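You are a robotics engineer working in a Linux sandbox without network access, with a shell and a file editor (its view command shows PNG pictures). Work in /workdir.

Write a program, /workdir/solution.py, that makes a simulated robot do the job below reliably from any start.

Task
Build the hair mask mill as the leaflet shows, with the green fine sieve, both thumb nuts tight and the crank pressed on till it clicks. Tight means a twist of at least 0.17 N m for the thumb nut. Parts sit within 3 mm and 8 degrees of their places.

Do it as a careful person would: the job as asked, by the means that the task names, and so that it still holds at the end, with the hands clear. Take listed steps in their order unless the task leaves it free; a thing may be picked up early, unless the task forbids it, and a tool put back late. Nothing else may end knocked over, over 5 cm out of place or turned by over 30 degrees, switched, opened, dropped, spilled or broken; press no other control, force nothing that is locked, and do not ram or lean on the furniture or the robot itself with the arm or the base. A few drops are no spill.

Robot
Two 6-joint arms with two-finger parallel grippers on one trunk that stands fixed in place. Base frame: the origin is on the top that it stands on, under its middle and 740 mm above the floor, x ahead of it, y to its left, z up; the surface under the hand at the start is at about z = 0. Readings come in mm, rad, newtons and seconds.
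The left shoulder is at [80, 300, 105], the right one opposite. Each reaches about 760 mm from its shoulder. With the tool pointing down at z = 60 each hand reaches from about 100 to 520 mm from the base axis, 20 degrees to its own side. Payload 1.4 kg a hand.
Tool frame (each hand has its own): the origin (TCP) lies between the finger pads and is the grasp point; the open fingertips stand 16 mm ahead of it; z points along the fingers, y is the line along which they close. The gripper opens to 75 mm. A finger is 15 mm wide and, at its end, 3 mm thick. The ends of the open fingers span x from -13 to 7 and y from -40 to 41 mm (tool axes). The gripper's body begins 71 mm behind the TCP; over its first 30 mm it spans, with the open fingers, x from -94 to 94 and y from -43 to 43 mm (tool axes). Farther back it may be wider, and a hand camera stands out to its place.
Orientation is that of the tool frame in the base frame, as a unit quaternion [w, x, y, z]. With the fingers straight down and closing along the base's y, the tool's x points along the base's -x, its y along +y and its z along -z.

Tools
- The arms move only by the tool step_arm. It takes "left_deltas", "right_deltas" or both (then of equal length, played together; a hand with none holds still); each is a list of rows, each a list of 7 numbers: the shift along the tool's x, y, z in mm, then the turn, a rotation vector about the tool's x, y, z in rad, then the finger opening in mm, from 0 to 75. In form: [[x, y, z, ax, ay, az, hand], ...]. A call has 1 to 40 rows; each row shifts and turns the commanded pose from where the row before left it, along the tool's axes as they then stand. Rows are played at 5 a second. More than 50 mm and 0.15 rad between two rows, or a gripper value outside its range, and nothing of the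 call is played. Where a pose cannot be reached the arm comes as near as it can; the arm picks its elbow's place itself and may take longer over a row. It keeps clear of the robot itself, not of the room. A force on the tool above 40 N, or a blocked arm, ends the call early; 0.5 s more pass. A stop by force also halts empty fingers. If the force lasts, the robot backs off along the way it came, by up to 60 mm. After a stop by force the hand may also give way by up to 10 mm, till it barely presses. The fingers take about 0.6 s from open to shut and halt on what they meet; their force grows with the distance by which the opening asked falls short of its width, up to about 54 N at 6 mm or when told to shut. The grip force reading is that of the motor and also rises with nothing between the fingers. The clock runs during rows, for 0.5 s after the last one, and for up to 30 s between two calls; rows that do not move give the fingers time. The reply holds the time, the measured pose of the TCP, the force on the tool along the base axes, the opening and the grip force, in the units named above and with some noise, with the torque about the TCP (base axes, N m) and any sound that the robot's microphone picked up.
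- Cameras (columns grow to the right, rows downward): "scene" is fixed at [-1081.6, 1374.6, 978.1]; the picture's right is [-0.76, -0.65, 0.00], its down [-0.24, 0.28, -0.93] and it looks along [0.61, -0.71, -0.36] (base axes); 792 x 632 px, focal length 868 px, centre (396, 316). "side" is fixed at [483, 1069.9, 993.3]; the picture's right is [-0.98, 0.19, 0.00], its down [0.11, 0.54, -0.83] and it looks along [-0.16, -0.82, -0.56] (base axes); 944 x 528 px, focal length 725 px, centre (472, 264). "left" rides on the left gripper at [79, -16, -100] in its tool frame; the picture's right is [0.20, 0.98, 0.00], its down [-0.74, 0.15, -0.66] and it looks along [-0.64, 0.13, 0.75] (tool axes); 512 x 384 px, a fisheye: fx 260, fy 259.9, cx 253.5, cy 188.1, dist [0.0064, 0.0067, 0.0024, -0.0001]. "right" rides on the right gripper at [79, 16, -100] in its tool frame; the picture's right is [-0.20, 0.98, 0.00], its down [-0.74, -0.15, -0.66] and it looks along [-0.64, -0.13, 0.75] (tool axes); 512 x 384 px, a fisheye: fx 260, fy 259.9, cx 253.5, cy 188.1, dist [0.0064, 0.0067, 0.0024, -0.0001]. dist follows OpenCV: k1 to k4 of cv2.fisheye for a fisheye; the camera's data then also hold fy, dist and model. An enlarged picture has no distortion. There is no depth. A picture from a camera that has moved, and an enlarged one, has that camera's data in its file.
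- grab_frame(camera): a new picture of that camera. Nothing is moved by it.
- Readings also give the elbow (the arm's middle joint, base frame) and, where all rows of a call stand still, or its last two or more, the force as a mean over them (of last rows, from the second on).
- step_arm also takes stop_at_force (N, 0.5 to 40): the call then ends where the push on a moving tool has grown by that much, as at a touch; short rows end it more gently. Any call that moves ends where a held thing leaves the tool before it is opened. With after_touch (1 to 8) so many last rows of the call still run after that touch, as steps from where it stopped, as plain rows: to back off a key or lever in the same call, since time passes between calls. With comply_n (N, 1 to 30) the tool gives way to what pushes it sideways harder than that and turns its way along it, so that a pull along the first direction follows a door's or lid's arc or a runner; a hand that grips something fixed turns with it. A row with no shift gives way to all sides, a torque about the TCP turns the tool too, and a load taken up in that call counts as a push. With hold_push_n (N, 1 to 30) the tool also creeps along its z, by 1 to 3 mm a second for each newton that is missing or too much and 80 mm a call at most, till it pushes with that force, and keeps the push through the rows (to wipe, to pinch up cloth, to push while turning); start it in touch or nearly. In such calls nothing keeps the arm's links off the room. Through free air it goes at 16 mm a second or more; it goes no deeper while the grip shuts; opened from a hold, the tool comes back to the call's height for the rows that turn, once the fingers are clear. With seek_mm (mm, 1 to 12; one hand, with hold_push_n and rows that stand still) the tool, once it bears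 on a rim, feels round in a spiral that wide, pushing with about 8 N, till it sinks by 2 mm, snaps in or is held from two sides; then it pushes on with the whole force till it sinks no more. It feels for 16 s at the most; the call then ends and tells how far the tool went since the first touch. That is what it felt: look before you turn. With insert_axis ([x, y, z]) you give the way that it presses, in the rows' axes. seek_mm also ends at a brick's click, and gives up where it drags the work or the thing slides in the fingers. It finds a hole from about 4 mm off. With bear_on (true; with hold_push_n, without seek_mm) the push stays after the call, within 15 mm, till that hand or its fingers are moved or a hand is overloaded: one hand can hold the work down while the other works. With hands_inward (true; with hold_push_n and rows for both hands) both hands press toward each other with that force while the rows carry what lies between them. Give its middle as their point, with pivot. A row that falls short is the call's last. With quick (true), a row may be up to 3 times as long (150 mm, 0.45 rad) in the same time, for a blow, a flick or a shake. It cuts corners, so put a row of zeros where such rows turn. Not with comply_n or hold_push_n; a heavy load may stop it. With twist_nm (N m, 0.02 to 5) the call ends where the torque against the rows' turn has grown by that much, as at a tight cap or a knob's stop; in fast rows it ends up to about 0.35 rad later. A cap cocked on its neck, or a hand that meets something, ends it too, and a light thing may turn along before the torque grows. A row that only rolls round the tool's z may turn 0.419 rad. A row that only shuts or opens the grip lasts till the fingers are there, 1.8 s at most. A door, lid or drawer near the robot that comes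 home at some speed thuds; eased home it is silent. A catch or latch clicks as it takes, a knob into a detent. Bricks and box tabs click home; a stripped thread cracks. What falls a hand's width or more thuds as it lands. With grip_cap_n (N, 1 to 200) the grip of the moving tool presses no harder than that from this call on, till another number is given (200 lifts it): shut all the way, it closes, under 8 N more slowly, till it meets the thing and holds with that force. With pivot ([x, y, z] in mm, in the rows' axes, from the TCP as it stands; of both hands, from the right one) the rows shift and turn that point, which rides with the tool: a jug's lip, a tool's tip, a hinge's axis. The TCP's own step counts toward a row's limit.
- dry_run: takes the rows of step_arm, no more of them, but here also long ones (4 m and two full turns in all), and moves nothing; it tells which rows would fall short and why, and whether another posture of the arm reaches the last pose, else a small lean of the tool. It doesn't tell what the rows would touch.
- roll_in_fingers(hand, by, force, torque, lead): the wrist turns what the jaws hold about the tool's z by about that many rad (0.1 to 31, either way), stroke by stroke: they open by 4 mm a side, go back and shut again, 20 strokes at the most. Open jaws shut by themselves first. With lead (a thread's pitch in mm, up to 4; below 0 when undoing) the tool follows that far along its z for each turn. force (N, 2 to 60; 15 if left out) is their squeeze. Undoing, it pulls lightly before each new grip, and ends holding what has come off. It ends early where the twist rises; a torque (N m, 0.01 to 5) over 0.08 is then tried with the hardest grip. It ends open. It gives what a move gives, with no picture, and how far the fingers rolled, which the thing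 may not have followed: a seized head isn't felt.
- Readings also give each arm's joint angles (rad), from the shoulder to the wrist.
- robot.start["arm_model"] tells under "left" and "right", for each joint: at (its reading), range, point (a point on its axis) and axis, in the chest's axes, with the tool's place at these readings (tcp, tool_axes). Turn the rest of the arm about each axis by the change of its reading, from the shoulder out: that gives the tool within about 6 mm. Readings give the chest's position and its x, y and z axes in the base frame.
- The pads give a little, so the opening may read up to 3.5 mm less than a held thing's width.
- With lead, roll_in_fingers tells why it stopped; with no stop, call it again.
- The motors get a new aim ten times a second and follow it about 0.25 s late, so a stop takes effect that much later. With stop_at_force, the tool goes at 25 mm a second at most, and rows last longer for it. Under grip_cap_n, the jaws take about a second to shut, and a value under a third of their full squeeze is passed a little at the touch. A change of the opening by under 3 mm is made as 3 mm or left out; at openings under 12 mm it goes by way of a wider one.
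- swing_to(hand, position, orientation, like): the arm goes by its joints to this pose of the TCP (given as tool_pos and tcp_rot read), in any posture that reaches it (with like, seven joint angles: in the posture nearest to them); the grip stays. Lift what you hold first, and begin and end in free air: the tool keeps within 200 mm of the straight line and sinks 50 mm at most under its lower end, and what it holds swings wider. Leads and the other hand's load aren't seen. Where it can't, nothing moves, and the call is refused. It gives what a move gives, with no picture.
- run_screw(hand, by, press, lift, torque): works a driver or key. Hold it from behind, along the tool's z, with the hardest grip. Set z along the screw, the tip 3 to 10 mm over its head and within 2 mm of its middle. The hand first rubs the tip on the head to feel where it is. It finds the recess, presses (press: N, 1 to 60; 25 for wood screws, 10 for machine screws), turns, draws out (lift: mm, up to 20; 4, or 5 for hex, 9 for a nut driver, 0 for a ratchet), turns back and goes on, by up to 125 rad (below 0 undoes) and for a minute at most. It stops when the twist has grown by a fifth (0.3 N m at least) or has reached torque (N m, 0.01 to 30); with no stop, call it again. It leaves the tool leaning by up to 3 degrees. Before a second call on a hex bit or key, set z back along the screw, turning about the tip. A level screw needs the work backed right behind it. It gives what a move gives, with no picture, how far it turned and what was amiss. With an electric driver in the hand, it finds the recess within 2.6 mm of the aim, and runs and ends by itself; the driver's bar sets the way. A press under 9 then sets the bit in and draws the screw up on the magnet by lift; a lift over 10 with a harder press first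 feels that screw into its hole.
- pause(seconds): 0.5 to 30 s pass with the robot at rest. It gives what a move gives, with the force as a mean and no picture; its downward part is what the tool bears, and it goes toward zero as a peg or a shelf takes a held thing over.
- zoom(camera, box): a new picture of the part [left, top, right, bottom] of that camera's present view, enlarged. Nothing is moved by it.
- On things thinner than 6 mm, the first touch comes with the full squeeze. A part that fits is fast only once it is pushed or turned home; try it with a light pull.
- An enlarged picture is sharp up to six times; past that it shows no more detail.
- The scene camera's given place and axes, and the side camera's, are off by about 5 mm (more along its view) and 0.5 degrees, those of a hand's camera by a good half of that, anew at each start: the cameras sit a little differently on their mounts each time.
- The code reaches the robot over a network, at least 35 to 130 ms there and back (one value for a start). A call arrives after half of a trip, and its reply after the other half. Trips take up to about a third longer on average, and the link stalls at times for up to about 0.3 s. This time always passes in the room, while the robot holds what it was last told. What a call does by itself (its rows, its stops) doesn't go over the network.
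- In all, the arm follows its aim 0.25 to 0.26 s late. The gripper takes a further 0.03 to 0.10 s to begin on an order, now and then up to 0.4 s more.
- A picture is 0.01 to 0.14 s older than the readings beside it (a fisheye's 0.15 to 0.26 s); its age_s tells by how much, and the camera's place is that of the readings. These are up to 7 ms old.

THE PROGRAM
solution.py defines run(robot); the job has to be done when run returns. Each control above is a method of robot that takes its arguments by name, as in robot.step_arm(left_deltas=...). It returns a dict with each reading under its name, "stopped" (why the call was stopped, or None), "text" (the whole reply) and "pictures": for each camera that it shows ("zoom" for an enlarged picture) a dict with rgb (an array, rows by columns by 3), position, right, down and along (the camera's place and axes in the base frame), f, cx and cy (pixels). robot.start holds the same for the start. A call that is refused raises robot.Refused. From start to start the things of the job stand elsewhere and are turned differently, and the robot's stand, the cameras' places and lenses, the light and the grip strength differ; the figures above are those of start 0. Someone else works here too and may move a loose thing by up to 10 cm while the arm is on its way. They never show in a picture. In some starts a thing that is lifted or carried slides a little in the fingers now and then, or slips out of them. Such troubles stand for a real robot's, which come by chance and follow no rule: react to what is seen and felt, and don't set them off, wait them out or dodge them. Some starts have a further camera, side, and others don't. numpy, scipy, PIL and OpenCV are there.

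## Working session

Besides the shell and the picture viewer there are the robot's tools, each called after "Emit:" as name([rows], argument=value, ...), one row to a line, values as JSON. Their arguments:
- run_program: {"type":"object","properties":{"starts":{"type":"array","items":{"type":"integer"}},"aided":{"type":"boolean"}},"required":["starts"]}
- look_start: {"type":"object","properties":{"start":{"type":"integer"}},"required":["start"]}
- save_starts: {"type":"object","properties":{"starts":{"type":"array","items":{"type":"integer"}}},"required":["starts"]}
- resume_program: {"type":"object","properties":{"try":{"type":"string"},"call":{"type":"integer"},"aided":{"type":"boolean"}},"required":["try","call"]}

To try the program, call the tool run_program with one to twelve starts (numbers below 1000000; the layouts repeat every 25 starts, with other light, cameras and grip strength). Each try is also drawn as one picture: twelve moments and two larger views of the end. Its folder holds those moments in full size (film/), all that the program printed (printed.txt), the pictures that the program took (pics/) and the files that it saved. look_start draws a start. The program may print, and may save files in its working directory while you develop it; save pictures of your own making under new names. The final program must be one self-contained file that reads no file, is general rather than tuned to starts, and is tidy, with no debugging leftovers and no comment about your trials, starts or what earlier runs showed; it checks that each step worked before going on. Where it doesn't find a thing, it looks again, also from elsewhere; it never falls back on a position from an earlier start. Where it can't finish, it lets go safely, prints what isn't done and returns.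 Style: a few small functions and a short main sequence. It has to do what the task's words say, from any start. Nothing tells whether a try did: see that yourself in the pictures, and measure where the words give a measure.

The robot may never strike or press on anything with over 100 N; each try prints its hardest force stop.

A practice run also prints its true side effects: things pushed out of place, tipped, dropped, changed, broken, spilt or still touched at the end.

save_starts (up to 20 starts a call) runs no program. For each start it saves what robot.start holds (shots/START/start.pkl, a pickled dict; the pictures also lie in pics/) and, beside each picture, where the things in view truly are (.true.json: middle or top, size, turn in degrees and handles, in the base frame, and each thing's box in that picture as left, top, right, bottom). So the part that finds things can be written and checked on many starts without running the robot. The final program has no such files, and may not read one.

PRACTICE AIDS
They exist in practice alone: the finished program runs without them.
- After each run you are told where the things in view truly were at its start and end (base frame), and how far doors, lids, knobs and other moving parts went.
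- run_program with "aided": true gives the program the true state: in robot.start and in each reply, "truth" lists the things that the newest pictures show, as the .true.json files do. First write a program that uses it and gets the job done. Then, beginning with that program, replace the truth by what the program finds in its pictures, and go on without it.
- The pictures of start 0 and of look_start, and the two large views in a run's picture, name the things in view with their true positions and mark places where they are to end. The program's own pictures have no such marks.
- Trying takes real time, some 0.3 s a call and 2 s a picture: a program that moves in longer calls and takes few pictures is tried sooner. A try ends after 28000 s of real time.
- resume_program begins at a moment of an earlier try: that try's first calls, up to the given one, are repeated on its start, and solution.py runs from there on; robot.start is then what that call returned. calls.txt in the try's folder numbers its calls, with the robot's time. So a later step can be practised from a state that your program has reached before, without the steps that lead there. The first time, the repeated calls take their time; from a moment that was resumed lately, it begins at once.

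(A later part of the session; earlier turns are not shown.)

```bash
cd /workdir; sed -n 420,880p solution.py
```

```text
        a, b, c = slope[:, :-2], slope[:, 1:-1], slope[:, 2:]
        peak = (b > a) & (b >= c) & (askew < .6 * b)
        faint = .05 * (colour[:, 2:-2].mean(2) + 25)
        return peak * b ** 2 / (b ** 2 + faint ** 2), steps[2:-2] + peak * .5 * (a - c) / np.minimum(a - 2 * b + c, -1e-9)


def visible_edges(shape, T, screens):
    """The edge samples that a camera at the origin sees of a shape at T, past the (shape, pose) screens."""
    E = shape.edges
    sight = unit(inv(T)[:3, 3] - E[:, :3])
    a, b = (sight * E[:, 6:9]).sum(1), (sight * E[:, 9:12]).sum(1)
    facing = (a * b <= 0) | ((E[:, 12] > 0) & (a > 0) & (b > 0))
    E, sight = E[facing], sight[facing]
    steps = np.r_[.7, 1.3, np.arange(2, 20.), np.arange(20, 80, 1.7), np.linspace(80, norm(apply(T, shape.middle)), 40)]
    rays = (E[:, :3] + .3 * unit(E[:, 6:9] + E[:, 9:12]))[:, None] + sight[:, None] * steps[:, None]
    hidden = shape.holds(rays).any(1)
    for screen, pose in screens:
        hidden[~hidden] = screen.holds(apply(inv(pose) @ T, rays[~hidden])).any(1)
    return E[~hidden]


class Outline:
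    """The edges found in one picture near those of a shape."""

    def __init__(self, picture, edges, T, reach):
        self.picture, self.points = picture, edges[:, :3]
        X = apply(T, self.points)
        self.pixels = picture.project(X)
        along = picture.project(X + edges[:, 3:6] @ T[:3, :3].T * .1) - self.pixels
        self.normals = unit(along[:, ::-1] * [1, -1])
        self.scale = picture.focal[0] / norm(X, axis=1)
        self.strength, self.place = picture.edge_peaks(self.pixels, self.normals, int(2 * reach * self.scale.max()) + 3)

    def offsets(self, T):
        return ((self.picture.project(apply(T, self.points)) - self.pixels) * self.normals).sum(1)

    def match(self, T, reach):
        """For each sample: how well it lies on an edge, the miss in pixels, and the miss's weight."""
        spread = np.maximum(.6 * reach * self.scale, .9)
        miss = self.place - self.offsets(T)[:, None]
        merit = self.strength * np.exp(-.5 * (miss / spread[:, None]) ** 2)
        best = np.arange(len(miss)), merit.argmax(1)
        return merit[best], miss[best], merit[best] / np.maximum(spread, .25 * self.scale) ** 2 / max(4, len(miss) / 30)


@dataclass
class Fit:
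    """A pose, how well it lies on the edges (0 to 1), their hold on it, their pull and how many samples told so."""
    pose: np.ndarray
    score: float = 0.
    information: np.ndarray = None
    pull: np.ndarray = None
    count: int = 1


def fit_edges(pictures, shape, T, prior, stiffness, screens, reach):
    """Refine a shape's pose T in the camera's frame; a spring ties it to the prior pose."""
    for span in (reach, reach / 2, min(reach / 3, .8), .5):
        edges = visible_edges(shape, T, screens)
        shown = [(picture, edges[picture.shows(apply(T, edges[:, :3]))]) for picture in pictures]
        outlines = [Outline(picture, part, T, span) for picture, part in shown if len(part) > 5]
        if not outlines:
            return Fit(T)
        J = np.concatenate([slopes(lambda v: o.offsets(T @ twist(v)), np.zeros(6)) for o in outlines])
        for k in range(5):
            merit, miss, weight = np.concatenate([o.match(T, span * .85 ** k) for o in outlines], axis=1)
            information = J.T @ (J * weight[:, None])
            pull = J.T @ (weight * miss) - stiffness @ untwist(inv(prior) @ T)
            T = T @ twist(np.linalg.solve(stiffness + information, pull))
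    return Fit(T, merit.sum() / (len(merit) + 5), information, stiffness @ untwist(inv(prior) @ T), len(merit))


# ---------------------------------------------------------------- estimation

def spread(*sigmas):
    """Standard deviations of a pose, given in mm and degrees."""
    return np.array(sigmas) * [1, 1, 1, DEG, DEG, DEG]


class Filter:
    """A Kalman filter over corrections x to the arms' readings and to the poses of the parts."""

    def __init__(self):
        self.x, self.P = np.zeros(0), np.zeros((0, 0))

    def add(self, sigmas):
        self.x, self.P = np.r_[self.x, 0 * sigmas], block_diag(self.P, np.diag(sigmas ** 2))
        return np.arange(len(self.x))[-len(sigmas):]

    def loosen(self, slots, sigmas):
        self.P[slots, slots] += sigmas ** 2

    def fade(self, slots, keep, sigmas):
        """Keep a share of what is known and draw the rest anew."""
        self.x[slots] *= keep
        self.P[slots] *= keep
        self.P[:, slots] *= keep
        self.loosen(slots, sigmas * np.sqrt(1 - keep ** 2))

    def predict(self, model, slots, x):
        """A pose that depends on some slots of x, and its Jacobian."""
        T, pick = model(x), np.eye(len(x))[slots]
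        return T, slopes(lambda v: untwist(inv(T) @ model(x + v @ pick)), np.zeros(len(slots))) @ pick

    def update(self, model, slots, fit, noise):
        """Take in what the edges in a picture say about a pose."""
        x = self.x
        for _ in range(3):
            T, J = self.predict(model, slots, x)
            gain = self.P @ J.T @ np.linalg.inv(np.eye(6) + fit.information @ (J @ self.P @ J.T + noise))
            x, last = self.x + gain @ (fit.pull - fit.information @ (untwist(inv(fit.pose) @ T) + J @ (self.x - x))), x
            if norm((J @ (x - last))[3:]) < .5 * DEG:
                break
        P = self.P - gain @ fit.information @ J @ self.P
        self.x, self.P = x, (P + P.T) / 2

    def insist(self, model, slots, sigmas):
        """Take in that a pose is about the identity."""
        self.update(model, slots, Fit(np.eye(4), 1., np.diag(sigmas ** -2), np.zeros(6)), np.zeros((6, 6)))


# ---------------------------------------------------------------- arms
# Joints: azimuth, shoulder, elbow, wrist pitch, wrist side and roll.

LIMITS = np.array([[-2.58, -1.536, .6, -1.536, -1.535, -2.059], [2.58, 2.059, 3.054, 1.536, 1.535, 2.059]])
FLANGE = turn("y", np.pi / 2) @ shift(44, 0, 166.3)
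STIFFNESS = np.array([80, 80, 80, 40, 10, 10]) * 1e3
FRICTION = np.array([.42, 1.1, 1.05, .87, .8, .75]) * DEG
JOINT_ERROR = np.array([1, 1, 1, 3, 2, 2.5]) * DEG
JOINT_PLAY = np.array([.15, .2, .2, .2, .15, .15]) * DEG
BASE_ERROR = spread(8, 4, 4, .4, .6, .5)
MOUNT_ERROR = spread(1.8, 1.8, 4, .25, .25, .25)
SUBSETS = np.array(list(itertools.product((0, 1), repeat=6))[1:])


def links(side, q):
    """The frames of the upper arm, the forearm, the wrist and the tool."""
    upper = shift(60, 300 * side, 105) @ turn("z", q[0]) @ shift(20) @ turn("y", q[1])
    fore = upper @ shift(z=264) @ turn("y", q[2] - np.pi / 2)
    wrist = fore @ shift(245, 0, 60) @ turn("y", q[3])
    return upper, fore, wrist, wrist @ shift(74) @ turn("z", q[4]) @ turn("x", q[5]) @ FLANGE


def joints(side, tool):
    """The joint angles that put the tool at a pose, or None."""
    flange = tool @ inv(FLANGE)
    x, y, z = flange[:3, 3] - [60, 300 * side, 105]
    azimuth = np.arctan2(y, x)
    M = turn("z", -azimuth) @ flange
    pitch = np.arctan2(-M[2, 0], M[0, 0])
    r, z = np.hypot(x, y) - 20 - 74 * np.cos(pitch), z + 74 * np.sin(pitch)
    forearm = np.hypot(245, 60)
    cosine = (r * r + z * z - 264 ** 2 - forearm ** 2) / (2 * 264 * forearm)
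    if abs(cosine) > 1:
        return None
    bend = np.arccos(cosine)
    shoulder = np.arctan2(r, z) - np.arctan2(forearm * np.sin(bend), 264 + forearm * cosine)
    elbow = bend + np.arctan2(60, 245)
    return np.array([azimuth, shoulder, elbow, pitch - shoulder - elbow + np.pi / 2,
                     np.arcsin(np.clip(M[1, 0], -1, 1)), np.arctan2(-M[1, 2], M[1, 1])])


def between(a, b, step):
    """Evenly spaced joint angles after a, up to b."""
    count = max(1, int(np.ceil(norm(b - a) / step)))
    return [a + (b - a) * k / count for k in range(1, count + 1)]


class Arm:
    """One arm as its motors see it, with a joint servo that works against the friction."""

    def __init__(self, robot, name, side, belief):
        self.robot, self.name, self.side, self.belief = robot, name, side, belief
        self.errors = np.array([belief.add(e) for e in (JOINT_ERROR, JOINT_PLAY, BASE_ERROR, MOUNT_ERROR)])
        self.slots, self.seen_at = self.errors.ravel(), np.zeros(6)
        self.lag, self.kick = np.array([-FRICTION, FRICTION]), np.full((2, 6), .15 * DEG)
        self.sounds, self.played = [], 0
        self.read(robot.start)
        self.opening = min(self.width, 75.)
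        start = robot.start["pictures"][name]
        camera = shift(*start["position"])
        camera[:3, :3] = Rotation.from_matrix(np.c_[start["right"], start["down"], start["along"]]).as_matrix()
        self.mount, self.lens = inv(self.tool(self.q)) @ camera, Picture(start, self)
        self.anchor(self.q)

    def tool(self, q):
        """Where the motors believe the tool to be."""
        return links(self.side, q)[3]

    def base(self, x):
        return about((60, 300 * self.side, 0), twist(x[self.errors[2]]))

    def frames(self, x, q):
        """Where the links truly are at these readings."""
        return self.base(x) @ links(self.side, q + x[self.errors[0]] + x[self.errors[1]])

    def pose(self, x=None, q=None):
        return self.frames(self.belief.x if x is None else x, self.q if q is None else q)[3]

    def camera(self, x, q=None):
        return self.pose(x, q) @ self.mount @ twist(x[self.errors[3]])

    def reading(self, tool):
        """The readings at which the tool truly has a pose, or None."""
        x = self.belief.x
        q = joints(self.side, inv(self.base(x)) @ tool)
        return None if q is None else q - x[self.errors[0]] - x[self.errors[1]]

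    def leeway(self, q):
        """How far some readings are from their nearest limit."""
        return -1. if q is None else min((q - self.limits[0]).min(), (self.limits[1] - q).min())

    def reach(self, tool):
        """Like reading, but the tool leans outward where the wrist cannot bend or the elbow cannot stretch enough."""
        axis = unit(np.cross(tool[:3, 3] - [60, 300 * self.side, 0], [0, 0, 1]))

        def leaning(angle):
            q = self.reading(about(tool[:3, 3], twist([0, 0, 0, *axis * angle])) @ tool)
            return q, q is not None and min(q[2] - self.limits[0, 2], self.limits[1, 3] - q[3]) > 1.5 * DEG

        (q, enough), low, high = leaning(0), 0, 32 * DEG
        if not enough:
            while high - low > .3 * DEG:
                middle = (low + high) / 2
                low, high = (low, middle) if leaning(middle)[1] else (middle, high)
            q = leaning(high)[0]
        return q if self.leeway(q) > 0 else None

    def drift(self, q):
        """What is known of the joints' play fades as they move."""
        self.belief.fade(self.errors[1], np.exp(-np.sqrt(norm(q - self.seen_at)) * 1.5), JOINT_PLAY)
        self.seen_at = q

    def read(self, reply):
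        """Take the joint angles from the readings; the tool's position is the finest of them."""
        T = shift(*reply[self.name + "_tool_pos"])
        T[:3, :3] = Rotation.from_quat(np.roll(reply[self.name + "_tcp_rot"], -1)).as_matrix()
        self.angles = list(reply[self.name + "_joint angles"])
        q = (np.delete(self.angles, 2) - [0, 0, 0, 0, np.pi / 2, 0]) * [-self.side, 1, 1, 1, self.side, -self.side]
        weight = np.array([1, 1, 1, .01, .01, .01]) ** -1. * 10
        J = slopes(lambda v: untwist(inv(T) @ self.tool(v)) * weight, q)
        self.q = q - np.linalg.solve(J.T @ J + 1e6 * np.eye(6), J.T @ (untwist(inv(T) @ self.tool(q)) * weight))
        self.width, self.torque = reply[self.name + "_gripper_width"], reply[self.name + "_torque"][2]
        self.sounds += [str(reply["heard"])] if "heard" in reply else []
        outward = np.array([[-1], [1]])  # a joint whose reading is off meets its true stop early
        self.limits = LIMITS - outward * np.clip(outward * self.belief.x[self.errors[0]] - DEG, 0, 6 * DEG)
        self.drift(self.q)

    def anchor(self, *aims):
        """Set the first aim that is accepted, in absolute terms: rows count from the last aim, so their errors add up."""
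        for q in aims:
            self.aim, self.played = np.clip(q, LIMITS[0] + DEG, LIMITS[1] - DEG), 0
            T = self.tool(self.aim)
            orientation = np.roll(Rotation.from_matrix(T[:3, :3]).as_quat(), 1).tolist()
            with contextlib.suppress(self.robot.Refused):
                return self.read(self.robot.swing_to(hand=self.name, position=T[:3, 3].tolist(),
                                                     orientation=orientation, like=self.angles))

    def renew_aim(self):
        if self.played > 40 and self.leeway(self.aim) > DEG:
            self.anchor(self.aim)

    def rows(self, path, opening):
        return [[*untwist(inv(self.tool(a)) @ self.tool(b)).tolist(), opening] for a, b in zip(path, path[1:])]

    def allows(self, corners, opening):
        """Whether the robot would let the arm go through some joint angles without meeting itself."""
        corners = [self.aim, *np.clip(corners, LIMITS[0] + DEG, LIMITS[1] - DEG)]
        step = max(.08, norm(np.diff(corners, axis=0), axis=1).sum() / (40 - len(corners)))
        path = [self.aim] + [q for a, b in zip(corners, corners[1:]) for q in between(a, b, step)]
        with contextlib.suppress(self.robot.Refused):
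            return "fall short" not in self.robot.dry_run(**{self.name + "_deltas": self.rows(path, float(opening))})["text"]
        return True

    def send(self, aims, opening=None, **options):
        """Play joint aims, one to a row."""
        self.opening = self.opening if opening is None else float(np.clip(opening, 0, 75))
        path = [self.aim]
        for aim in np.clip(aims, LIMITS[0] + .2 * DEG, LIMITS[1] - .2 * DEG):
            row = self.rows([path[-1], aim], 0)[0]
            path += between(path[-1], aim, norm(aim - path[-1]) / max(norm(row[:3]) / 45, norm(row[3:]) / .14, .5) + 1e-9)
        for k in range(0, len(path) - 1, 40):
            reply = self.robot.step_arm(**{self.name + "_deltas": self.rows(path[k:k + 41], self.opening)}, **options)
            self.read(reply)
            self.aim, self.played = path[k:k + 41][-1], self.played + len(path[k + 1:k + 41])
            stopped = reply["stopped"] or "out of reach" in reply["text"] and "out of reach"
            if stopped:
                self.anchor(*path[:norm(path - self.q, axis=1).argmin()][-2:-5:-1], self.q)
                raise Trouble(f"the {self.name} arm was stopped: {stopped}")

    def lead(self, motion, least=.1 * DEG):
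        """How far the aim has to be ahead of each joint for a motion; the middle of its play for none."""
        return np.where(motion > least, self.lag[1], np.where(motion < -least, self.lag[0], self.lag.mean(0)))

    def follow(self, corners, opening=None, speed=.13, ease=.012, learn=True, **options):
        """Move through a list of joint angles, ease off at the end, and learn how far each joint trails."""
        if any(q is None for q in corners):
            raise Trouble(f"the {self.name} arm cannot reach that far")
        corners = np.array([self.q, *corners])
        marks = np.r_[0, np.cumsum(norm(np.diff(corners, axis=0), axis=1))]
        left = [0., ease]
        while left[-1] < marks[-1]:
            left.append(left[-1] + min(speed, ease + .6 * left[-1]))
        path = np.array([np.interp(marks[-1] - np.array(left[::-1]), marks, column) for column in corners.T]).T
        heading, aims = np.zeros(6), []
        for k in range(1, len(path)):
            ahead = path[min(k + 2, len(path) - 1)] - path[k - 1]
            heading = np.where(abs(ahead) > .1 * DEG, ahead, heading)
            aims.append(path[k] + self.lead(heading))
        self.send(aims + aims[-1:], opening, **options)
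        if learn:
            self.renew_aim()
            short = np.clip(path[-1] - self.q, -.5 * DEG, .5 * DEG) * (heading != 0)
            self.lag += np.where([heading < 0, heading > 0], .5, .2) * short

    def glide(self, *tools, **options):
        """Move the tool slowly along straight lines."""
        path = []
        for a, b in zip((self.pose(), *tools), tools):
            step = untwist(inv(a) @ b)
            count = int(max(norm(step[:3]) / 12, norm(step[3:]) / .1)) + 1
            path += [self.reach(a @ twist(step * k / count)) for k in range(1, count + 1)]
        self.follow(path, **{"speed": .05, **options})

    def rise(self, height):
        """Lift the tool straight up by a height, or as far as it goes."""
        tops = [shift(z=z) @ self.pose() for z in np.arange(height, 0, -5)]
        self.glide(*[top for top in tops if self.reach(top) is not None][:1])

    def nudge(self, step):
        """Move some joints a little with a short pulse; the friction then holds them."""
        goal, ways = self.q + step, np.array([step < 0, step > 0])
        pulse = goal + self.lead(step, 0) + np.sign(step) * (self.kick * ways).sum(0)
        self.send([pulse, pulse, goal + self.lag.mean(0)])
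        self.kick += ways * .6 * np.clip(np.sign(step) * (goal - self.q), -.4 * DEG, .4 * DEG)
        self.kick = np.clip(self.kick, -.6 * DEG, 1.2 * DEG)

    def error(self, q, goal, nose, weights):
        """How far a point that rides with the tool, and the tool's turn, are from where a goal pose has them."""
        T = self.pose(None, q)
        return np.r_[apply(T - goal, nose), untwist(T @ inv(goal))[3:]] * weights

    def miss(self, *target):
        return norm(self.error(self.q, *target))

    def settle(self, goal, nose, weights, tolerance):
        """Nudge the joints towards a goal pose, as few at a time as will do, since each one scatters."""
        misses, kick = [], self.kick.copy()
        while len(misses) < 16:
            miss = self.error(self.q, goal, nose, weights)
            misses.append(norm(miss))
            if misses[-1] < tolerance:
                break
            if len(misses) > 3 and min(misses[-3:]) > max(.8 * misses[0], 2 * tolerance):
                self.kick = kick  # the hand touches something, so these nudges say nothing about the friction
                break
            self.renew_aim()
            J = slopes(lambda q: self.error(q, goal, nose, weights), self.q)
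            steps = [-np.linalg.solve(M.T @ M + 400 * np.eye(6), M.T @ miss) for M in J * SUBSETS[:, None]]
            self.nudge(min(steps, key=lambda step: norm(miss + J @ step) ** 2 + norm(J * (step != 0) * .12 * DEG) ** 2
                           + 1e3 * (self.leeway(self.q + step) < min(DEG, self.leeway(self.q)))))

    def press(self, force):
        """Push straight down through the give of the joints."""
        J = slopes(lambda q: untwist(self.pose(None, q) @ inv(self.pose())), self.q)
        J[:3] = slopes(lambda q: self.pose(None, q)[:3, 3], self.q)
        aim = self.q - J[2] * force / STIFFNESS + self.lead(np.linalg.solve(J, -np.eye(6)[2] * 2))
        self.send(between(self.aim, aim, .015) + [aim] * 2)

    def relax(self):
        """Aim at where the joints are."""
        self.send(between(self.aim, self.q + self.lag.mean(0), .04))

    def grip(self, opening, **options):
        """Move the fingers while the joints stay where they are."""
        self.relax()
        self.send([self.aim] * 2, opening, **options)

    def picture(self, points=None):
        """A plain picture, or an enlarged one round some points."""
        if points is None:
            return Picture(self.robot.grab_frame(camera=self.name)["pictures"][self.name], self)
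        pixels = self.lens.project(apply(inv(self.camera(self.belief.x)), points))
        half = np.clip(np.ptp(pixels, axis=0).max() / 2 + 14, 44, 150)
        centre = np.clip((pixels.min(0) + pixels.max(0)) / 2, half, self.lens.size - half)
        return self.zoom(np.r_[centre - half, centre + half])

    def zoom(self, frame):
        return Picture(self.robot.zoom(camera=self.name, box=[int(v) for v in frame])["pictures"]["zoom"], self)


# ---------------------------------------------------------------- the scene

MODEL_ERROR = np.diag(spread(.1, .1, .1, .1, .1, .1) ** 2)
FAIR_FIT, GOOD_FIT = .33, .42
CONVINCING, CONFIRMING = .12, .2  # the least weight of sightings of a part somewhere new, and of a fallen one from close by
SAME_PLACE = 35
CELLS = np.moveaxis(np.mgrid[-20:760:10, -880:760:10, 4:480:10], 0, -1).astype(float)
ON_TABLE, ASKEW = spread(100, 100, .2, .15, .15, 20), spread(8, 8, 8, 8, 8, 8)
WORKPLACE = np.array([300., -100, 0])


class Part:
    """A part of the mill. It lies on the table, or its parent is the stand or the arm that holds it."""

    def __init__(self, kind, belief):
        self.kind, self.shape, self.belief = kind, kind.shape, belief
        self.own, self.parent, self.place, self.score = belief.add(ON_TABLE), None, None, 1.
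        self.size = belief.add(np.array([.15 / min(self.shape.radius, 50)]))
        self.members, self.noise = [self], MODEL_ERROR
        self.near, self.fallen, self.searches, self.refuted = WORKPLACE, False, 0, []

    @property
    def rests(self):
        return self.kind.rests + self.kind.falls if self.fallen else self.kind.rests

    @property
    def slots(self):
        return np.r_[self.own, self.parent.slots] if self.parent else self.own

    def pose(self, x=None):
        x = self.belief.x if x is None else x
        T = about(apply(self.place, self.kind.shape.middle), twist(x[self.own])) @ self.place
        return self.parent.pose(x) @ T if self.parent else T

    def put(self, parent, place, sigmas):
        self.parent, self.place = parent, place
        self.belief.fade(self.own, 0, sigmas)

    def hand_over(self, parent, sigmas):
        """Tie the part to another parent where it is, and allow for a little movement."""
        belief = self.belief
        T, before = belief.predict(self.pose, self.slots, belief.x)
        self.parent, self.place, belief.x[self.own] = parent, inv(parent.pose()) @ T if parent else T, 0
        after, F = belief.predict(self.pose, self.slots, belief.x)[1], np.eye(len(belief.x))
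        F[self.own] += np.linalg.solve(after[:, self.own], before - after)
        belief.P = F @ belief.P @ F.T
        belief.loosen(self.own, sigmas)

    def keep_above_table(self):
        lowest = self.shape.points[apply(self.pose(), self.shape.points)[:, 2].argmin()]
        if apply(self.pose(), lowest)[2] < -1.5:
            self.belief.insist(lambda x: shift(z=apply(self.pose(x), lowest)[2]), self.slots, spread(1, 1, .5, 1, 1, 1))

    def seen_in(self, picture):
        """The part's pose in a camera's frame as a function of the corrections, and the slots that matter."""
        def model(x):
            T = inv(picture.arm.camera(x, picture.q)) @ self.pose(x)
            return shift(*apply(T, self.shape.middle) * -x[self.size]) @ T

        return model, np.union1d(picture.arm.slots, np.r_[self.slots, self.size])

    def centre(self, T):
        return apply(T, self.shape.middle)

    def gap(self, T, U):
        return norm(apply(T - U, [[0, 0, 0], [0, 0, 20], self.shape.middle]), axis=1).max()

    def twin(self, T, reference):
        """Of the poses that look the same as T, the one nearest to the reference."""
        R = inv(T) @ reference
```

```bash
cd /workdir; sed -n 880,1340p solution.py
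```

```text
        R = inv(T) @ reference
        angle = np.arctan2(R[1, 0] - R[0, 1], R[0, 0] + R[1, 1])
        step = 2 * np.pi / self.kind.folds if self.kind.folds else 1e-6
        return T @ turn("z", np.round(angle / step) * step)


def patches(tint):
    """The outline of each tinted patch, and how far it reaches in the directions of the compass."""
    for level in (.5, .75, 1, 1.25, 1.5):
        mask = cv2.morphologyEx((tint > level).astype(np.uint8), cv2.MORPH_CLOSE, np.ones((3, 3)))
        outlines, nesting = cv2.findContours(mask, cv2.RETR_CCOMP, cv2.CHAIN_APPROX_NONE)
        for k, outline in enumerate(outlines):
            if len(outline) > 14 and nesting[0, k, 3] < 0:
                yield (outline[:, 0] @ COMPASS.T).max(0) + .5, outline


def share_around(mask, outline):
    """How much of a band round an outline lies in a mask."""
    inside = cv2.fillConvexPoly(np.zeros(mask.shape, np.uint8), cv2.convexHull(outline), 1)
    return mask[cv2.dilate(inside, np.ones((17, 17))) > cv2.dilate(inside, np.ones((7, 7)))].mean()


def guesses(part, picture):
    """(Quality, pose) for each way that the part on the table would explain a patch of its colour."""
    camera, ground = picture.arm.camera(part.belief.x, picture.q), picture.wood(-.25)
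    tint = part.kind.tint(*picture.colours)
    ground |= part.fallen and (KIT[0].tint(*picture.colours) > .5) & (tint < .3)
    for reach, outline in patches(tint):
        pixel = reach @ COMPASS * 2 / len(COMPASS)
        ray, reach = camera[:3, :3] @ picture.ray(pixel), reach - COMPASS @ pixel
        for rest in part.rests:
            middle = apply(rest, part.shape.patch).mean(0)
            distance = (middle[2] - camera[2, 3]) / min(ray[2], -.01)
            if distance > 700 or not .3 < reach.mean() * distance / picture.focal[0] / part.shape.radius < 1.5:
                continue
            spot = camera[:3, 3] + distance * ray - [0, 0, middle[2]]
            poses = np.array([shift(*spot) @ turn("z", a) @ shift(-middle[0], -middle[1]) @ rest
                              for a in np.arange(0, 360, 6) * DEG])
            seen = inv(camera) @ poses
            points = part.shape.patch @ seen[:, :3, :3].transpose(0, 2, 1) + seen[:, None, :3, 3]
            miss = (picture.project(points) @ COMPASS.T).max(1) - COMPASS @ pixel - reach
            off = miss @ COMPASS * 2 / len(COMPASS)
            miss -= off @ COMPASS.T
            error = np.hypot(miss.std(1), .4 * miss.mean(1)) / (.6 + .04 * reach.mean())
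            lopsided = part.kind.folds == 1 or abs(rest[2, 2]) < .9
            for k in {error[:30].argmin(), 30 + error[30:].argmin()} if lopsided else [error.argmin()]:
                back = camera[:3, :3] @ picture.ray(pixel - off[k])
                move = back * distance * ray[2] / back[2] - distance * ray
                if error[k] < 2:
                    yield share_around(ground, outline) * np.exp(-.5 * error[k] ** 2), shift(*move) @ poses[k]


class Scene:
    """The arms and the parts, and what the cameras tell about them."""

    def __init__(self, robot):
        self.belief = Filter()
        self.arms = [Arm(robot, "right", -1, self.belief), Arm(robot, "left", 1, self.belief)]
        self.parts = [Part(kind, self.belief) for kind in KIT]
        self.stand, self.mill_score, self.shunned = self.parts[0], 1., []
        self.room, self.free = np.full(CELLS.shape[:3], 99.), np.zeros(CELLS.shape[:3], bool)

    def known(self):
        lost = [part for part in self.parts if part.place is None]
        return [part for part in self.parts if part not in lost and part.parent not in lost]

    def mounted(self):
        return [part for part in self.parts if part is self.stand or part.parent is self.stand]

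    def screens(self, picture, part):
        """What may hide a part in a picture, with its pose in the camera's frame."""
        x = self.belief.x
        eye, tool = inv(picture.arm.camera(x, picture.q)), picture.arm.pose(x, picture.q)
        sight = unit(apply(eye @ part.pose(), part.shape.middle))
        things = [(fingers(round(picture.width)), eye @ tool), (BODY, eye @ tool)]
        things += [(other.shape, eye @ other.pose()) for other in self.known() if other not in part.members]
        return [(shape, T) for shape, T in things
                if norm(np.cross(apply(T, shape.middle), sight)) < shape.radius + part.shape.radius]

    def fit(self, part, pictures, starts=()):
        """The best plausible fit of a part to pictures from one place, begun where it is expected and at starts."""
        pictures[0].arm.drift(pictures[0].q)
        expected, J = self.belief.predict(*part.seen_in(pictures[0]), self.belief.x)
        S = J @ self.belief.P @ J.T + MODEL_ERROR
        stiffness, screens = np.linalg.inv(S), self.screens(pictures[0], part)

        def surprise(T, slack):
            v = untwist(inv(expected) @ T)
            return v @ np.linalg.solve(S + np.diag(slack ** 2), v)

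        reach = np.clip(2 * np.sqrt(np.trace(S[:3, :3]) / 2), 1.5, min(6, part.shape.radius / 4))
        starts = [expected] + [part.twin(expected @ inv(part.pose()) @ T, expected) for T in starts]
        fits = [fit_edges(pictures, part.shape, T, expected, stiffness, screens, reach)
                for T in starts if surprise(T, spread(3, 3, 3, 3, 3, 6)) < 30]
        return max((fit for fit in fits if surprise(fit.pose, np.zeros(6)) < 40),
                   key=lambda fit: fit.score, default=Fit(expected))

    def observe(self, part, pictures, starts=(), jump=None, doubt=.06, least=FAIR_FIT):
        """Correct the belief by a part's edges, with a jump if that fits clearly better. Tells whether they were seen."""
        fit = self.fit(part, pictures, starts)
        if jump is not None and fit.score < max(part.score - .05, GOOD_FIT + .03):
            before = self.belief.P.copy()
            self.belief.loosen(part.own, jump)
            others = [shift(*step) @ part.pose() for step in np.r_[np.eye(3), -np.eye(3)] * jump[:3]]
            moved = self.fit(part, pictures, [*starts, *others])
            better = moved.score > max(fit.score + max(doubt, 1.2 / np.sqrt(moved.count)), GOOD_FIT)
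            fit, self.belief.P = (moved, self.belief.P) if better else (fit, before)
        if fit.score > least:
            part.score = fit.score
            self.belief.update(*part.seen_in(pictures[0]), fit, part.noise)
        return fit.score > least

    def observe_mill(self, parts, pictures):
        """Observe the stand and its parts as one unmistakable thing, then one by one. Tells whether it was seen."""
        mill = copy.copy(self.stand)
        mill.shape = Shape([Placed(part.shape, inv(mill.pose()) @ part.pose()) for part in parts])
        mill.members, mill.noise, mill.score = parts, 25 * MODEL_ERROR, self.mill_score
        seen, self.mill_score = self.observe(mill, pictures, jump=NUDGED), mill.score
        for part in parts if seen else ():
            self.observe(part, pictures)
        return seen

    def likelihood(self, part, centre, eye):
        """How likely a part is to be at a place: not in or behind other things, not far off, not where it was missed."""
        others = [other for other in self.known() if other is not part and self.stand not in (part, other)]
        X = np.vstack([apply(other.pose(), other.shape.points) for other in others] + [[0, 0, -999]]) - eye
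        sight = unit(centre - eye)
        hidden = ((norm(np.cross(X, sight), axis=1) < 6) & (X @ sight < norm(centre - eye))).any()
        doubts = [hidden, self.clearance(centre[None])[0] < 0, *(norm(centre - place) < SAME_PLACE for place in part.refuted)]
        remoteness = norm((centre - part.near)[:2]) / 250 * (part.searches > 0)
        return .2 ** sum(doubts) / (1 + remoteness ** 2)

    def sightings(self, part, picture, hints):
        """(Weight, pose) for each free place on the table where a picture seems to show a part."""
        taken = [other.centre(other.pose()) for other in self.known() if other is not part and not other.parent]
        eye, tried, found = picture.arm.camera(self.belief.x, picture.q)[:3, 3], [], []
        for quality, T in sorted([*guesses(part, picture), *hints], key=lambda guess: -guess[0]):
            centre = part.centre(T)
            if quality > .1 and all(norm(centre - place) > 12 for place in taken) and all(part.gap(T, U) > 8 for U in tried):
                tried.append(T)
                trust = np.sqrt(quality * picture.focal[0] / norm(centre - eye))
                if all(norm(centre - part.centre(U)) > SAME_PLACE for _, U in hints):
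                    trust *= self.likelihood(part, centre, eye)
                for sigmas in (ON_TABLE, ON_TABLE + ASKEW)[:1 + part.fallen]:
                    part.put(None, T, sigmas)
                    fit = self.fit(part, [picture])
                    found.append((trust * (fit.score - GOOD_FIT) * (fit.count > 25), T))
        return [(weight, T) for weight, T in found if weight > 0]

    def find(self, part, pictures, least=CONVINCING):
        """Search pictures for a part on the table and take the place that they agree on most. Tells whether there is one."""
        hints, near = [], max(12, .4 * part.shape.radius)
        if part.place is not None:
            centre = part.centre(part.pose())
            hints = [(.3, part.pose())] + [(.25, shift(*(centre - part.centre(rest))[:2]) @ rest) for rest in part.rests]
        found = [self.sightings(part, picture, hints) for picture in pictures]
        ranked = [(weight + sum(max((w for w, U in some if part.gap(T, U) < near), default=0) for some in found), k, T)
                  for k, some in enumerate(found) for weight, T in some]
        weight, first, T = max(ranked, key=lambda entry: entry[0], default=(0, 0, np.eye(4)))
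        part.place, part.score = None, 1.
        if hints:
            there = norm(part.centre(T) - centre) < SAME_PLACE
            least = CONFIRMING * part.fallen if there else least
            part.refuted += [] if there and weight > least else [centre]
        if weight > least:
            part.put(None, part.twin(T, turn("z", -90 * DEG)) if part is self.stand else T, ON_TABLE)
            for k in sorted(range(len(pictures)), key=lambda k: (k != first, not found[k])):
                self.observe(part, [pictures[k]], [U for _, U in found[k]], ASKEW if part.fallen and k == first else None)
            part.keep_above_table()
        return weight > least

    def balance(self, pictures):
        """Learn the colour that each camera sees the wood in."""
        spots = box(np.arange(100, 450, 10), np.arange(-300, 300, 10), [0])
        for arm in self.arms:
            colours = []
            for picture in (picture for picture in pictures if picture.arm is arm):
                X = apply(inv(arm.camera(self.belief.x, picture.q)), spots)
                colours += list(picture.rgb[tuple(picture.project(X[picture.shows(X)]).astype(int).T[::-1])])
            colours = np.array(colours, float)
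            arm.wood = np.median(colours[colours[:, 1] > .7 * np.percentile(colours[:, 1], 75)], 0)

    def meet_fingers(self, picture):
        """Learn how a camera sits on its hand from a picture of the open fingers."""
        arm = picture.arm

        def model(x):
            return inv(arm.mount @ twist(x[arm.errors[3]]))

        expected, J = self.belief.predict(model, arm.errors[3], self.belief.x)
        stiffness = np.linalg.inv(J @ self.belief.P @ J.T + MODEL_ERROR)
        shape = fingers(round(picture.width, 1))
        fit = max((fit_edges([picture], shape, shift(*off) @ expected, expected, stiffness, (), 2.5)
                   for off in box((-3, 0, 3), (-3, 0, 3), (-5, 0, 5))), key=lambda fit: fit.score)
        if fit.score > .36:
            self.belief.update(model, arm.errors[3], fit, 9 * MODEL_ERROR)
        return fit.score > .36

    def carve(self, pictures):
        """Map the other things in the room: they may be wherever no camera saw past to the bare table."""
        cells, free = CELLS, self.free
        for picture in pictures:
            X = apply(inv(picture.arm.camera(self.belief.x, picture.q)), cells[:, :, :30])
            shown = picture.shows(X)
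            free[:, :, :30][shown] |= picture.table()[tuple(picture.project(X[shown]).astype(int).T[::-1])]
        footprints = np.concatenate([apply(part.pose(), part.shape.points)[:, :2] for part in self.known()])
        free[cKDTree(footprints).query(cells[:, :, 0, :2])[0] < 28] = True
        x, y, z = np.moveaxis(cells, -1, 0)
        free |= (x < 140) & (abs(y) < 400) & (z > 110) & ((abs(y) > 25) | (x > 45 - .3 * z))  # over the robot's own feet
        solid = ~np.logical_or.accumulate(free, axis=2)
        self.room = 10 * np.where(solid, 1 - distance_transform_edt(solid), distance_transform_edt(~solid))

    def clearance(self, points):
        """How far some points are from the other things in the room."""
        return map_coordinates(self.room, (points - CELLS[0, 0, 0]).T / 10, order=1, mode="nearest")


# ---------------------------------------------------------------- planning

def balls(xs, ys, zs, radius):
    return np.array([(*centre, radius) for centre in box(xs, ys, zs)], float)


LINK_BALLS = (balls([0], [0], (170, 220, 264), 42), balls((50, 100, 150, 200, 245), [0], [60], 36),
              np.r_[balls((0, 40, 74), [0], [0], 36), balls([74], [0], (45, 80), 32)])
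BODY_BALLS = np.r_[balls((-80, -55, -30, -5), (-38, -13, 13, 38), [-85], 14), balls((40, 65), (-10, 10), [-105], 15),
                   balls([92], (-16, 16), [-112], 19), balls([-44], [0], (-115, -145), 32)]
FINGER_PLANES = [block.hull.equations for block in finger_blocks(1, 0)]
RAISED, PARKED = np.array([[0, -.6, 1.95, 1.3, 0, 0], [0, -.6, 1.4, 1.4, 0, 0]])
TRUNK = [[(35, 0, 29), (-139, 0, 409)], [(0, 0, 0), (0, 0, 20)], *(box([64], (224 * s, 376 * s), [40]) for s in (1, -1))]
SHOULDER = np.eye(6)[1]
BLOCKED, DETOUR = 30, 5
HOVER = 4
HEADING_STEP = 7 * DEG
SHUN_RANGE = spread(20, 20, 20, 13, 13, 13)


def outreach(q):
    """How far ahead of the arm's upright axis the wrist ends; it cannot be steered across that axis."""
    return (links(0, q * [0, 1, 1, 1, 0, 0])[3] @ inv(FLANGE))[0, 3] - 60


def folding(side, q):
    """About how far the hand is from where the robot stops it before its mast, its feet or its own upper arm."""
    upper, _, _, tool = links(side, q)
    X = apply(tool, [*box((-79, -6), (-50, 50), [-60]), *box([-6], (-32, 32), [-9]), (87, -19 * side, -112), (-50, 0, -254)])
    rods = np.array([*TRUNK, apply(upper, [[-3, 0, 0], [-34, 0, 262]])])
    along, X = rods[:, 1] - rods[:, 0], X[:, None] - rods[:, 0]
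    share = np.clip((X * along).sum(2) / (along ** 2).sum(1), 0, 1)
    return (norm(X - share[..., None] * along, axis=2) - [42, 75, 57, 57, 68]).min()


class Space:
    """What an arm has to keep clear of while it handles a part."""

    def __init__(self, scene, arm, part=None):
        self.scene, self.arm = scene, arm
        lying = [other for other in scene.known() if other is not part and other.parent is not arm]
        self.points = np.concatenate([apply(other.pose(), other.shape.points[::2]) for other in lying] + [[[0, 0, -99]]])
        self.tree = cKDTree(self.points)
        self.partner = self.balls(scene.arms[arm is scene.arms[0]], PARKED, 40)[1]

    def balls(self, arm, q, opening):
        """The tool's pose, and balls that cover the arm down to the roots of the fingers."""
        frames = arm.frames(self.scene.belief.x, q)
        hand = np.r_[BODY_BALLS, balls((-75, -50, -25, -2), (-opening / 2 - 15, opening / 2 + 15), [-66], 12)]
        return frames[3], np.concatenate([np.c_[apply(T, B[:, :3]), B[:, 3]] for T, B in zip(frames, (*LINK_BALLS, hand))])

    def crowding(self, q, opening, width, margin, load=np.zeros((0, 3))):
        """0 where the arm, its fingers between two openings and a load have room; BLOCKED where they touch."""
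        tool, B = self.balls(self.arm, q, opening)
        X = apply(inv(tool), self.points[abs(self.points - tool[:3, 3]).max(1) < 100])
        X[:, 1] = abs(X[:, 1]) - np.clip(abs(X[:, 1]) - 1, width / 2, opening / 2)
        tips = apply(tool, np.r_[box((-6, 7), (-opening / 2 - 2, opening / 2 + 2), [FINGERTIP]), load])
        near = min((X @ E[:, :3].T + E[:, 3]).max(1).min(initial=99) for E in FINGER_PLANES)
        near = min(near, self.tree.query(tips, distance_upper_bound=50)[0].min())
        body = min((self.tree.query(B[:, :3], distance_upper_bound=90)[0] - B[:, 3]).min(), (B[:, 2] - B[:, 3]).min())
        room = min((self.scene.clearance(B[:, :3]) - B[:, 3]).min(), self.scene.clearance(tips).min())
        partner = (norm(B[:, None, :3] - self.partner[:, :3], axis=2) - B[:, 3:] - self.partner[:, 3]).min()
        fold = folding(self.arm.side, q)
        ratios = np.array([near / margin, tips[:, 2].min() / margin if margin > 10 else 1, body / (margin + 12),
                           room / (margin + 15), partner / 60, fold / 30])
        risk = 6 * (fold < 5) + 12 * (margin > 10 and near < 6) + np.clip((8 - room) / 3, 0, 4)
        return 3 * (np.maximum(1 - ratios, 0) ** 2).sum() + risk + BLOCKED * (min(near, body, tips[:, 2].min()) < .3)

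    def route(self, goal, opening):
        """Corners of a roomy way to some joint angles: up by the shoulder, across, and down or along the fingers."""
        load = np.vstack([np.zeros((0, 3))] + [apply(inv(self.arm.pose()) @ part.pose(), part.shape.points[::25])
                                               for part in self.scene.known() if part.parent is self.arm])
        start, lifts = self.arm.q, (0, .15, .3, .5)
        routes = [[start - a * SHOULDER, goal - b * SHOULDER, goal] for a in lifts for b in lifts]
        routes += [[start - a * SHOULDER, np.r_[start[0], RAISED[1:4], start[4:]], np.r_[goal[0], RAISED[1:4], goal[4:]],
                    goal - a * SHOULDER, goal] for a in lifts[1:3]]
        behind = self.arm.reach(self.arm.pose(None, goal) @ shift(z=-70))
        routes += [[start - a * SHOULDER, behind - .3 * SHOULDER, behind, goal] for a in lifts[1:3] if behind is not None]

        def cost(route):
            path = [q for a, b in zip([start, *route], route) if norm(a - b) for q in between(a, b, .07)]
            return sum(.05 + self.crowding(q, opening, opening, 25, load) for q in path)

        routes = [route for route in routes
                  if min(map(self.arm.leeway, route[1:])) > -DEG and min(map(outreach, route)) > 40]
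        for route in sorted(routes, key=cost):
            if self.arm.allows(route, opening):
                return route
        raise Trouble(f"the {self.arm.name} arm finds no way")


@dataclass
class Hold:
    """An arm holding a part at a pose, which may be that of a seat on the stand. Let go, the part takes the pose rest."""
    arm: Arm
    grip: Grip
    pose: np.ndarray
    cost: float
    rest: np.ndarray = None
    seat: np.ndarray = None


def headroom(part, pose, grip):
    """How far the tool has to rise for the fingertips to clear a part."""
    return apply(pose, part.shape.points)[:, 2].max() - apply(pose @ grip.tool, [0, 0, FINGERTIP])[2] + 15


def holds(spaces, part, pose, ways, rise=0):
    """For each (arm, grip), the best way to hold a part at a pose and to lift it all but straight by rise."""
    best, turns = {}, part.kind.folds or 24
    for arm, grip in ways:
        options = []
        for k in range(turns):
            rest = pose @ turn("z", 2 * np.pi * k / turns)
            T = rest @ grip.tilt if grip.tilt is not None and upright(rest) else rest
            q = arm.reading(T @ grip.tool)
            room = arm.leeway(q)
            if room > -3 * DEG and q[3] > 1 or room > 2 * DEG:
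                room = min(room, arm.leeway(arm.reading(shift(z=rise) @ T @ grip.tool))) if rise else room
                options.append((grip.cost + 4 * max(1 - room / (12 * DEG), 0) ** 2 + .1 * norm(q[4:]) ** 2, T, rest))
        least = BLOCKED
        for cost, T, rest in sorted(options, key=lambda option: option[0]):
            cost += sum(weight * np.exp(-.5 * norm(untwist(inv(U) @ T @ grip.tool) / SHUN_RANGE) ** 2)
                        for other, U, weight in spaces[arm].scene.shunned if other is arm)
            if cost < least:
                top = max(headroom(part, T, grip), rise + 15)
                qs = [arm.reach(shift(z=z) @ T @ grip.tool) for z in (0, top / 2, top)]
                cost += max(BLOCKED if q is None else spaces[arm].crowding(q, grip.opening, grip.width, 6) for q in qs)
            if cost < least:
                least, best[arm, grip] = cost, Hold(arm, grip, T, cost, rest)
    return best


def leading(options, count):
    """The cheapest few holds of each arm."""
    keys = sorted(options, key=lambda key: options[key].cost)
    return {key: options[key] for arm in {arm for arm, _ in keys} for key in [k for k in keys if k[0] is arm][:count]}


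def cheapest(picks, puts):
    """The best pair of holds with one arm and grip, and its cost."""
    pairs = [(picks[key].cost + puts[key].cost, picks[key], puts[key]) for key in picks if key in puts]
    return min(pairs, key=lambda pair: pair[0], default=(np.inf, None, None))


def upright(pose):
    return pose[2, 2] > .85


def raises(grip):
    """Whether a grip on a lying part can set it upright without the hand meeting the table."""
    return grip.tilt is not None and (grip.tilt @ grip.tool)[2, 2] < -.65


def free_seats(scene, part):
    taken = [other.place[:3, 3] for other in scene.mounted() if other is not part and other.kind is part.kind]
    return [seat for seat in part.kind.seats if all(norm(seat[:3, 3] - spot) > 20 for spot in taken)]


def free_spots(space, part):
    """Places on the table with room for a part, those between it and the stand first."""
    scene = space.scene
    spots = np.array(box(np.arange(140, 520, 35), np.arange(-560, 400, 35), [4]), float)
    room = np.minimum(scene.clearance(spots), cKDTree(space.points * [1, 1, 0]).query(spots)[0]) - part.shape.radius
    way = norm(spots - part.pose()[:3, 3], axis=1) + 1.5 * norm(spots - scene.stand.pose()[:3, 3], axis=1)
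    order = np.argsort(way - 6 * np.minimum(room, 60))
    return spots[order[room[order] > 18]] * [1, 1, 0]


def detour(spaces, part, picks, rest, goals, best):
    """Better a (cost, pick, put) by a stop on the table, in a rest from which one of the goal holds follows."""
    picks, goals = leading(picks, 4), leading(goals, 4)
    least = [min(hold.cost for hold in options.values()) for options in (picks, goals)]
    for count, spot in enumerate(free_spots(next(iter(spaces.values())), part)[:80]):
        if best[0] < sum(least) + DETOUR + 1 + count / 6:
            break
        for yaw in np.arange(0, 360 / (part.kind.folds or 12) if upright(rest) else 360, 30) * DEG:
            pose = shift(*spot) @ turn("z", yaw) @ shift(*-apply(rest, part.shape.middle)[:2]) @ rest
            cost, pick, put = cheapest(picks, holds(spaces, part, pose, picks))
            if cost + DETOUR + least[1] < best[0]:
                cost += DETOUR + min(cheapest(holds(spaces, part, pose, goals), goals)[0], least[1] + BLOCKED)
                best = min(best, (cost, pick, put), key=lambda option: option[0])
    return best


def plan(scene, part):
    """How to pick a part and where to put it: on a seat, or else on the table from where it can go on. Or None."""
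    spaces, pose, puts = {arm: Space(scene, arm, part) for arm in scene.arms}, part.pose(), {}
    ways, spares, tumbles = (list(itertools.product(scene.arms, grips))
                             for grips in (part.kind.grips, part.kind.spares, part.kind.tumbles))
    picks = holds(spaces, part, pose, ways + spares if upright(pose) else tumbles)
    for seat in free_seats(scene, part):
        for key, hold in holds(spaces, part, scene.stand.pose() @ seat, ways, part.kind.mouths[0][0] + HOVER).items():
            hold.seat = seat
            puts[key] = min(hold, puts.get(key, hold), key=lambda hold: hold.cost)
    if not picks or not puts:
        return None
    raising = {key: hold for key, hold in picks.items() if upright(pose) or raises(key[1])}
    best = detour(spaces, part, raising, np.eye(4), puts, cheapest(picks, puts)) if raising else (np.inf, None, None)
    if not upright(pose):
        side = max((rest for rest in part.rests if abs(rest[2, 2]) < .9), key=lambda rest: rest[2, :3] @ pose[2, :3])
        goals = {(arm, grip): Hold(arm, grip, None, 2 * DETOUR) for arm, grip in tumbles
                 if raises(grip) and (side @ grip.tool)[2, 2] < 0}
        best = detour(spaces, part, picks, side, goals, best)
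    return best[1] and best[1:]


def longest_stroke(scene, nut):
    """The hold and the headings of the longest roomy clockwise turn round a nut on its stud."""
    options = []
    for arm, grip in itertools.product(scene.arms, nut.kind.grips):
        space, centre = Space(scene, arm, nut), nut.pose()[:3, 3]
        headings = np.arctan2(centre[1] - 300 * arm.side, centre[0] - 60) + np.arange(15, -16, -1) * HEADING_STEP
        qs = [arm.reading(shift(*centre) @ turn("z", heading) @ grip.tool) for heading in headings]
        roomy = [arm.leeway(q) > 3 * DEG and space.crowding(q, grip.opening, grip.width, 3) < 1.5 for q in qs]
        for ok, run in itertools.groupby(range(len(qs)), roomy.__getitem__):
            run = list(run)
            if ok and len(run) > 4:
                sway = np.ptp([qs[k][:3] for k in run], axis=0).sum()
                options.append((Hold(arm, grip, None, 15 * sway - len(run)), headings[run]))
    if not options:
        raise Trouble("no room to turn the thumb nut")
    return min(options, key=lambda option: option[0].cost)


# ---------------------------------------------------------------- moving and looking

VIEWS = np.array([[-.05, -.24, 1.72, 1.37, .66, .82], [.82, .1, 1.07, 1.3, .45, 1.46], [.71, -.02, 1.78, .41, .46, 1.89],
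                  [-.14, -.06, 1.73, 1.24, .58, 1.93], [.42, -.36, 1.98, 1.38, .56, 1.92],
                  [.16, -.81, 2.09, 1.08, -.49, 1.7], [.38, -.18, 1.92, 1.39, -.81, -1.7]])
FREE, EMPTY = 1e3, 2.5
NUDGED = spread(4, 4, .2, .15, .15, 6)
PITCH, NUT_OPENING = 1., 33
TIGHT = .2, .32  # N m: a nut is tight when the first twist is felt twice, or the second once
DRAG = .12       # N m: the least that the joints' friction adds to a twist
SLID = spread(2.5, 2.5, 2.5, 5, 5, 5)
PROBES = [(0, 0), (0, 0), (1.7, 0), (-1.7, 0), (0, 1.7), (0, -1.7)]


def park(scene, arm):
    if norm(arm.q - PARKED) > .1:
        arm.follow(Space(scene, arm).route(PARKED, arm.opening))
```

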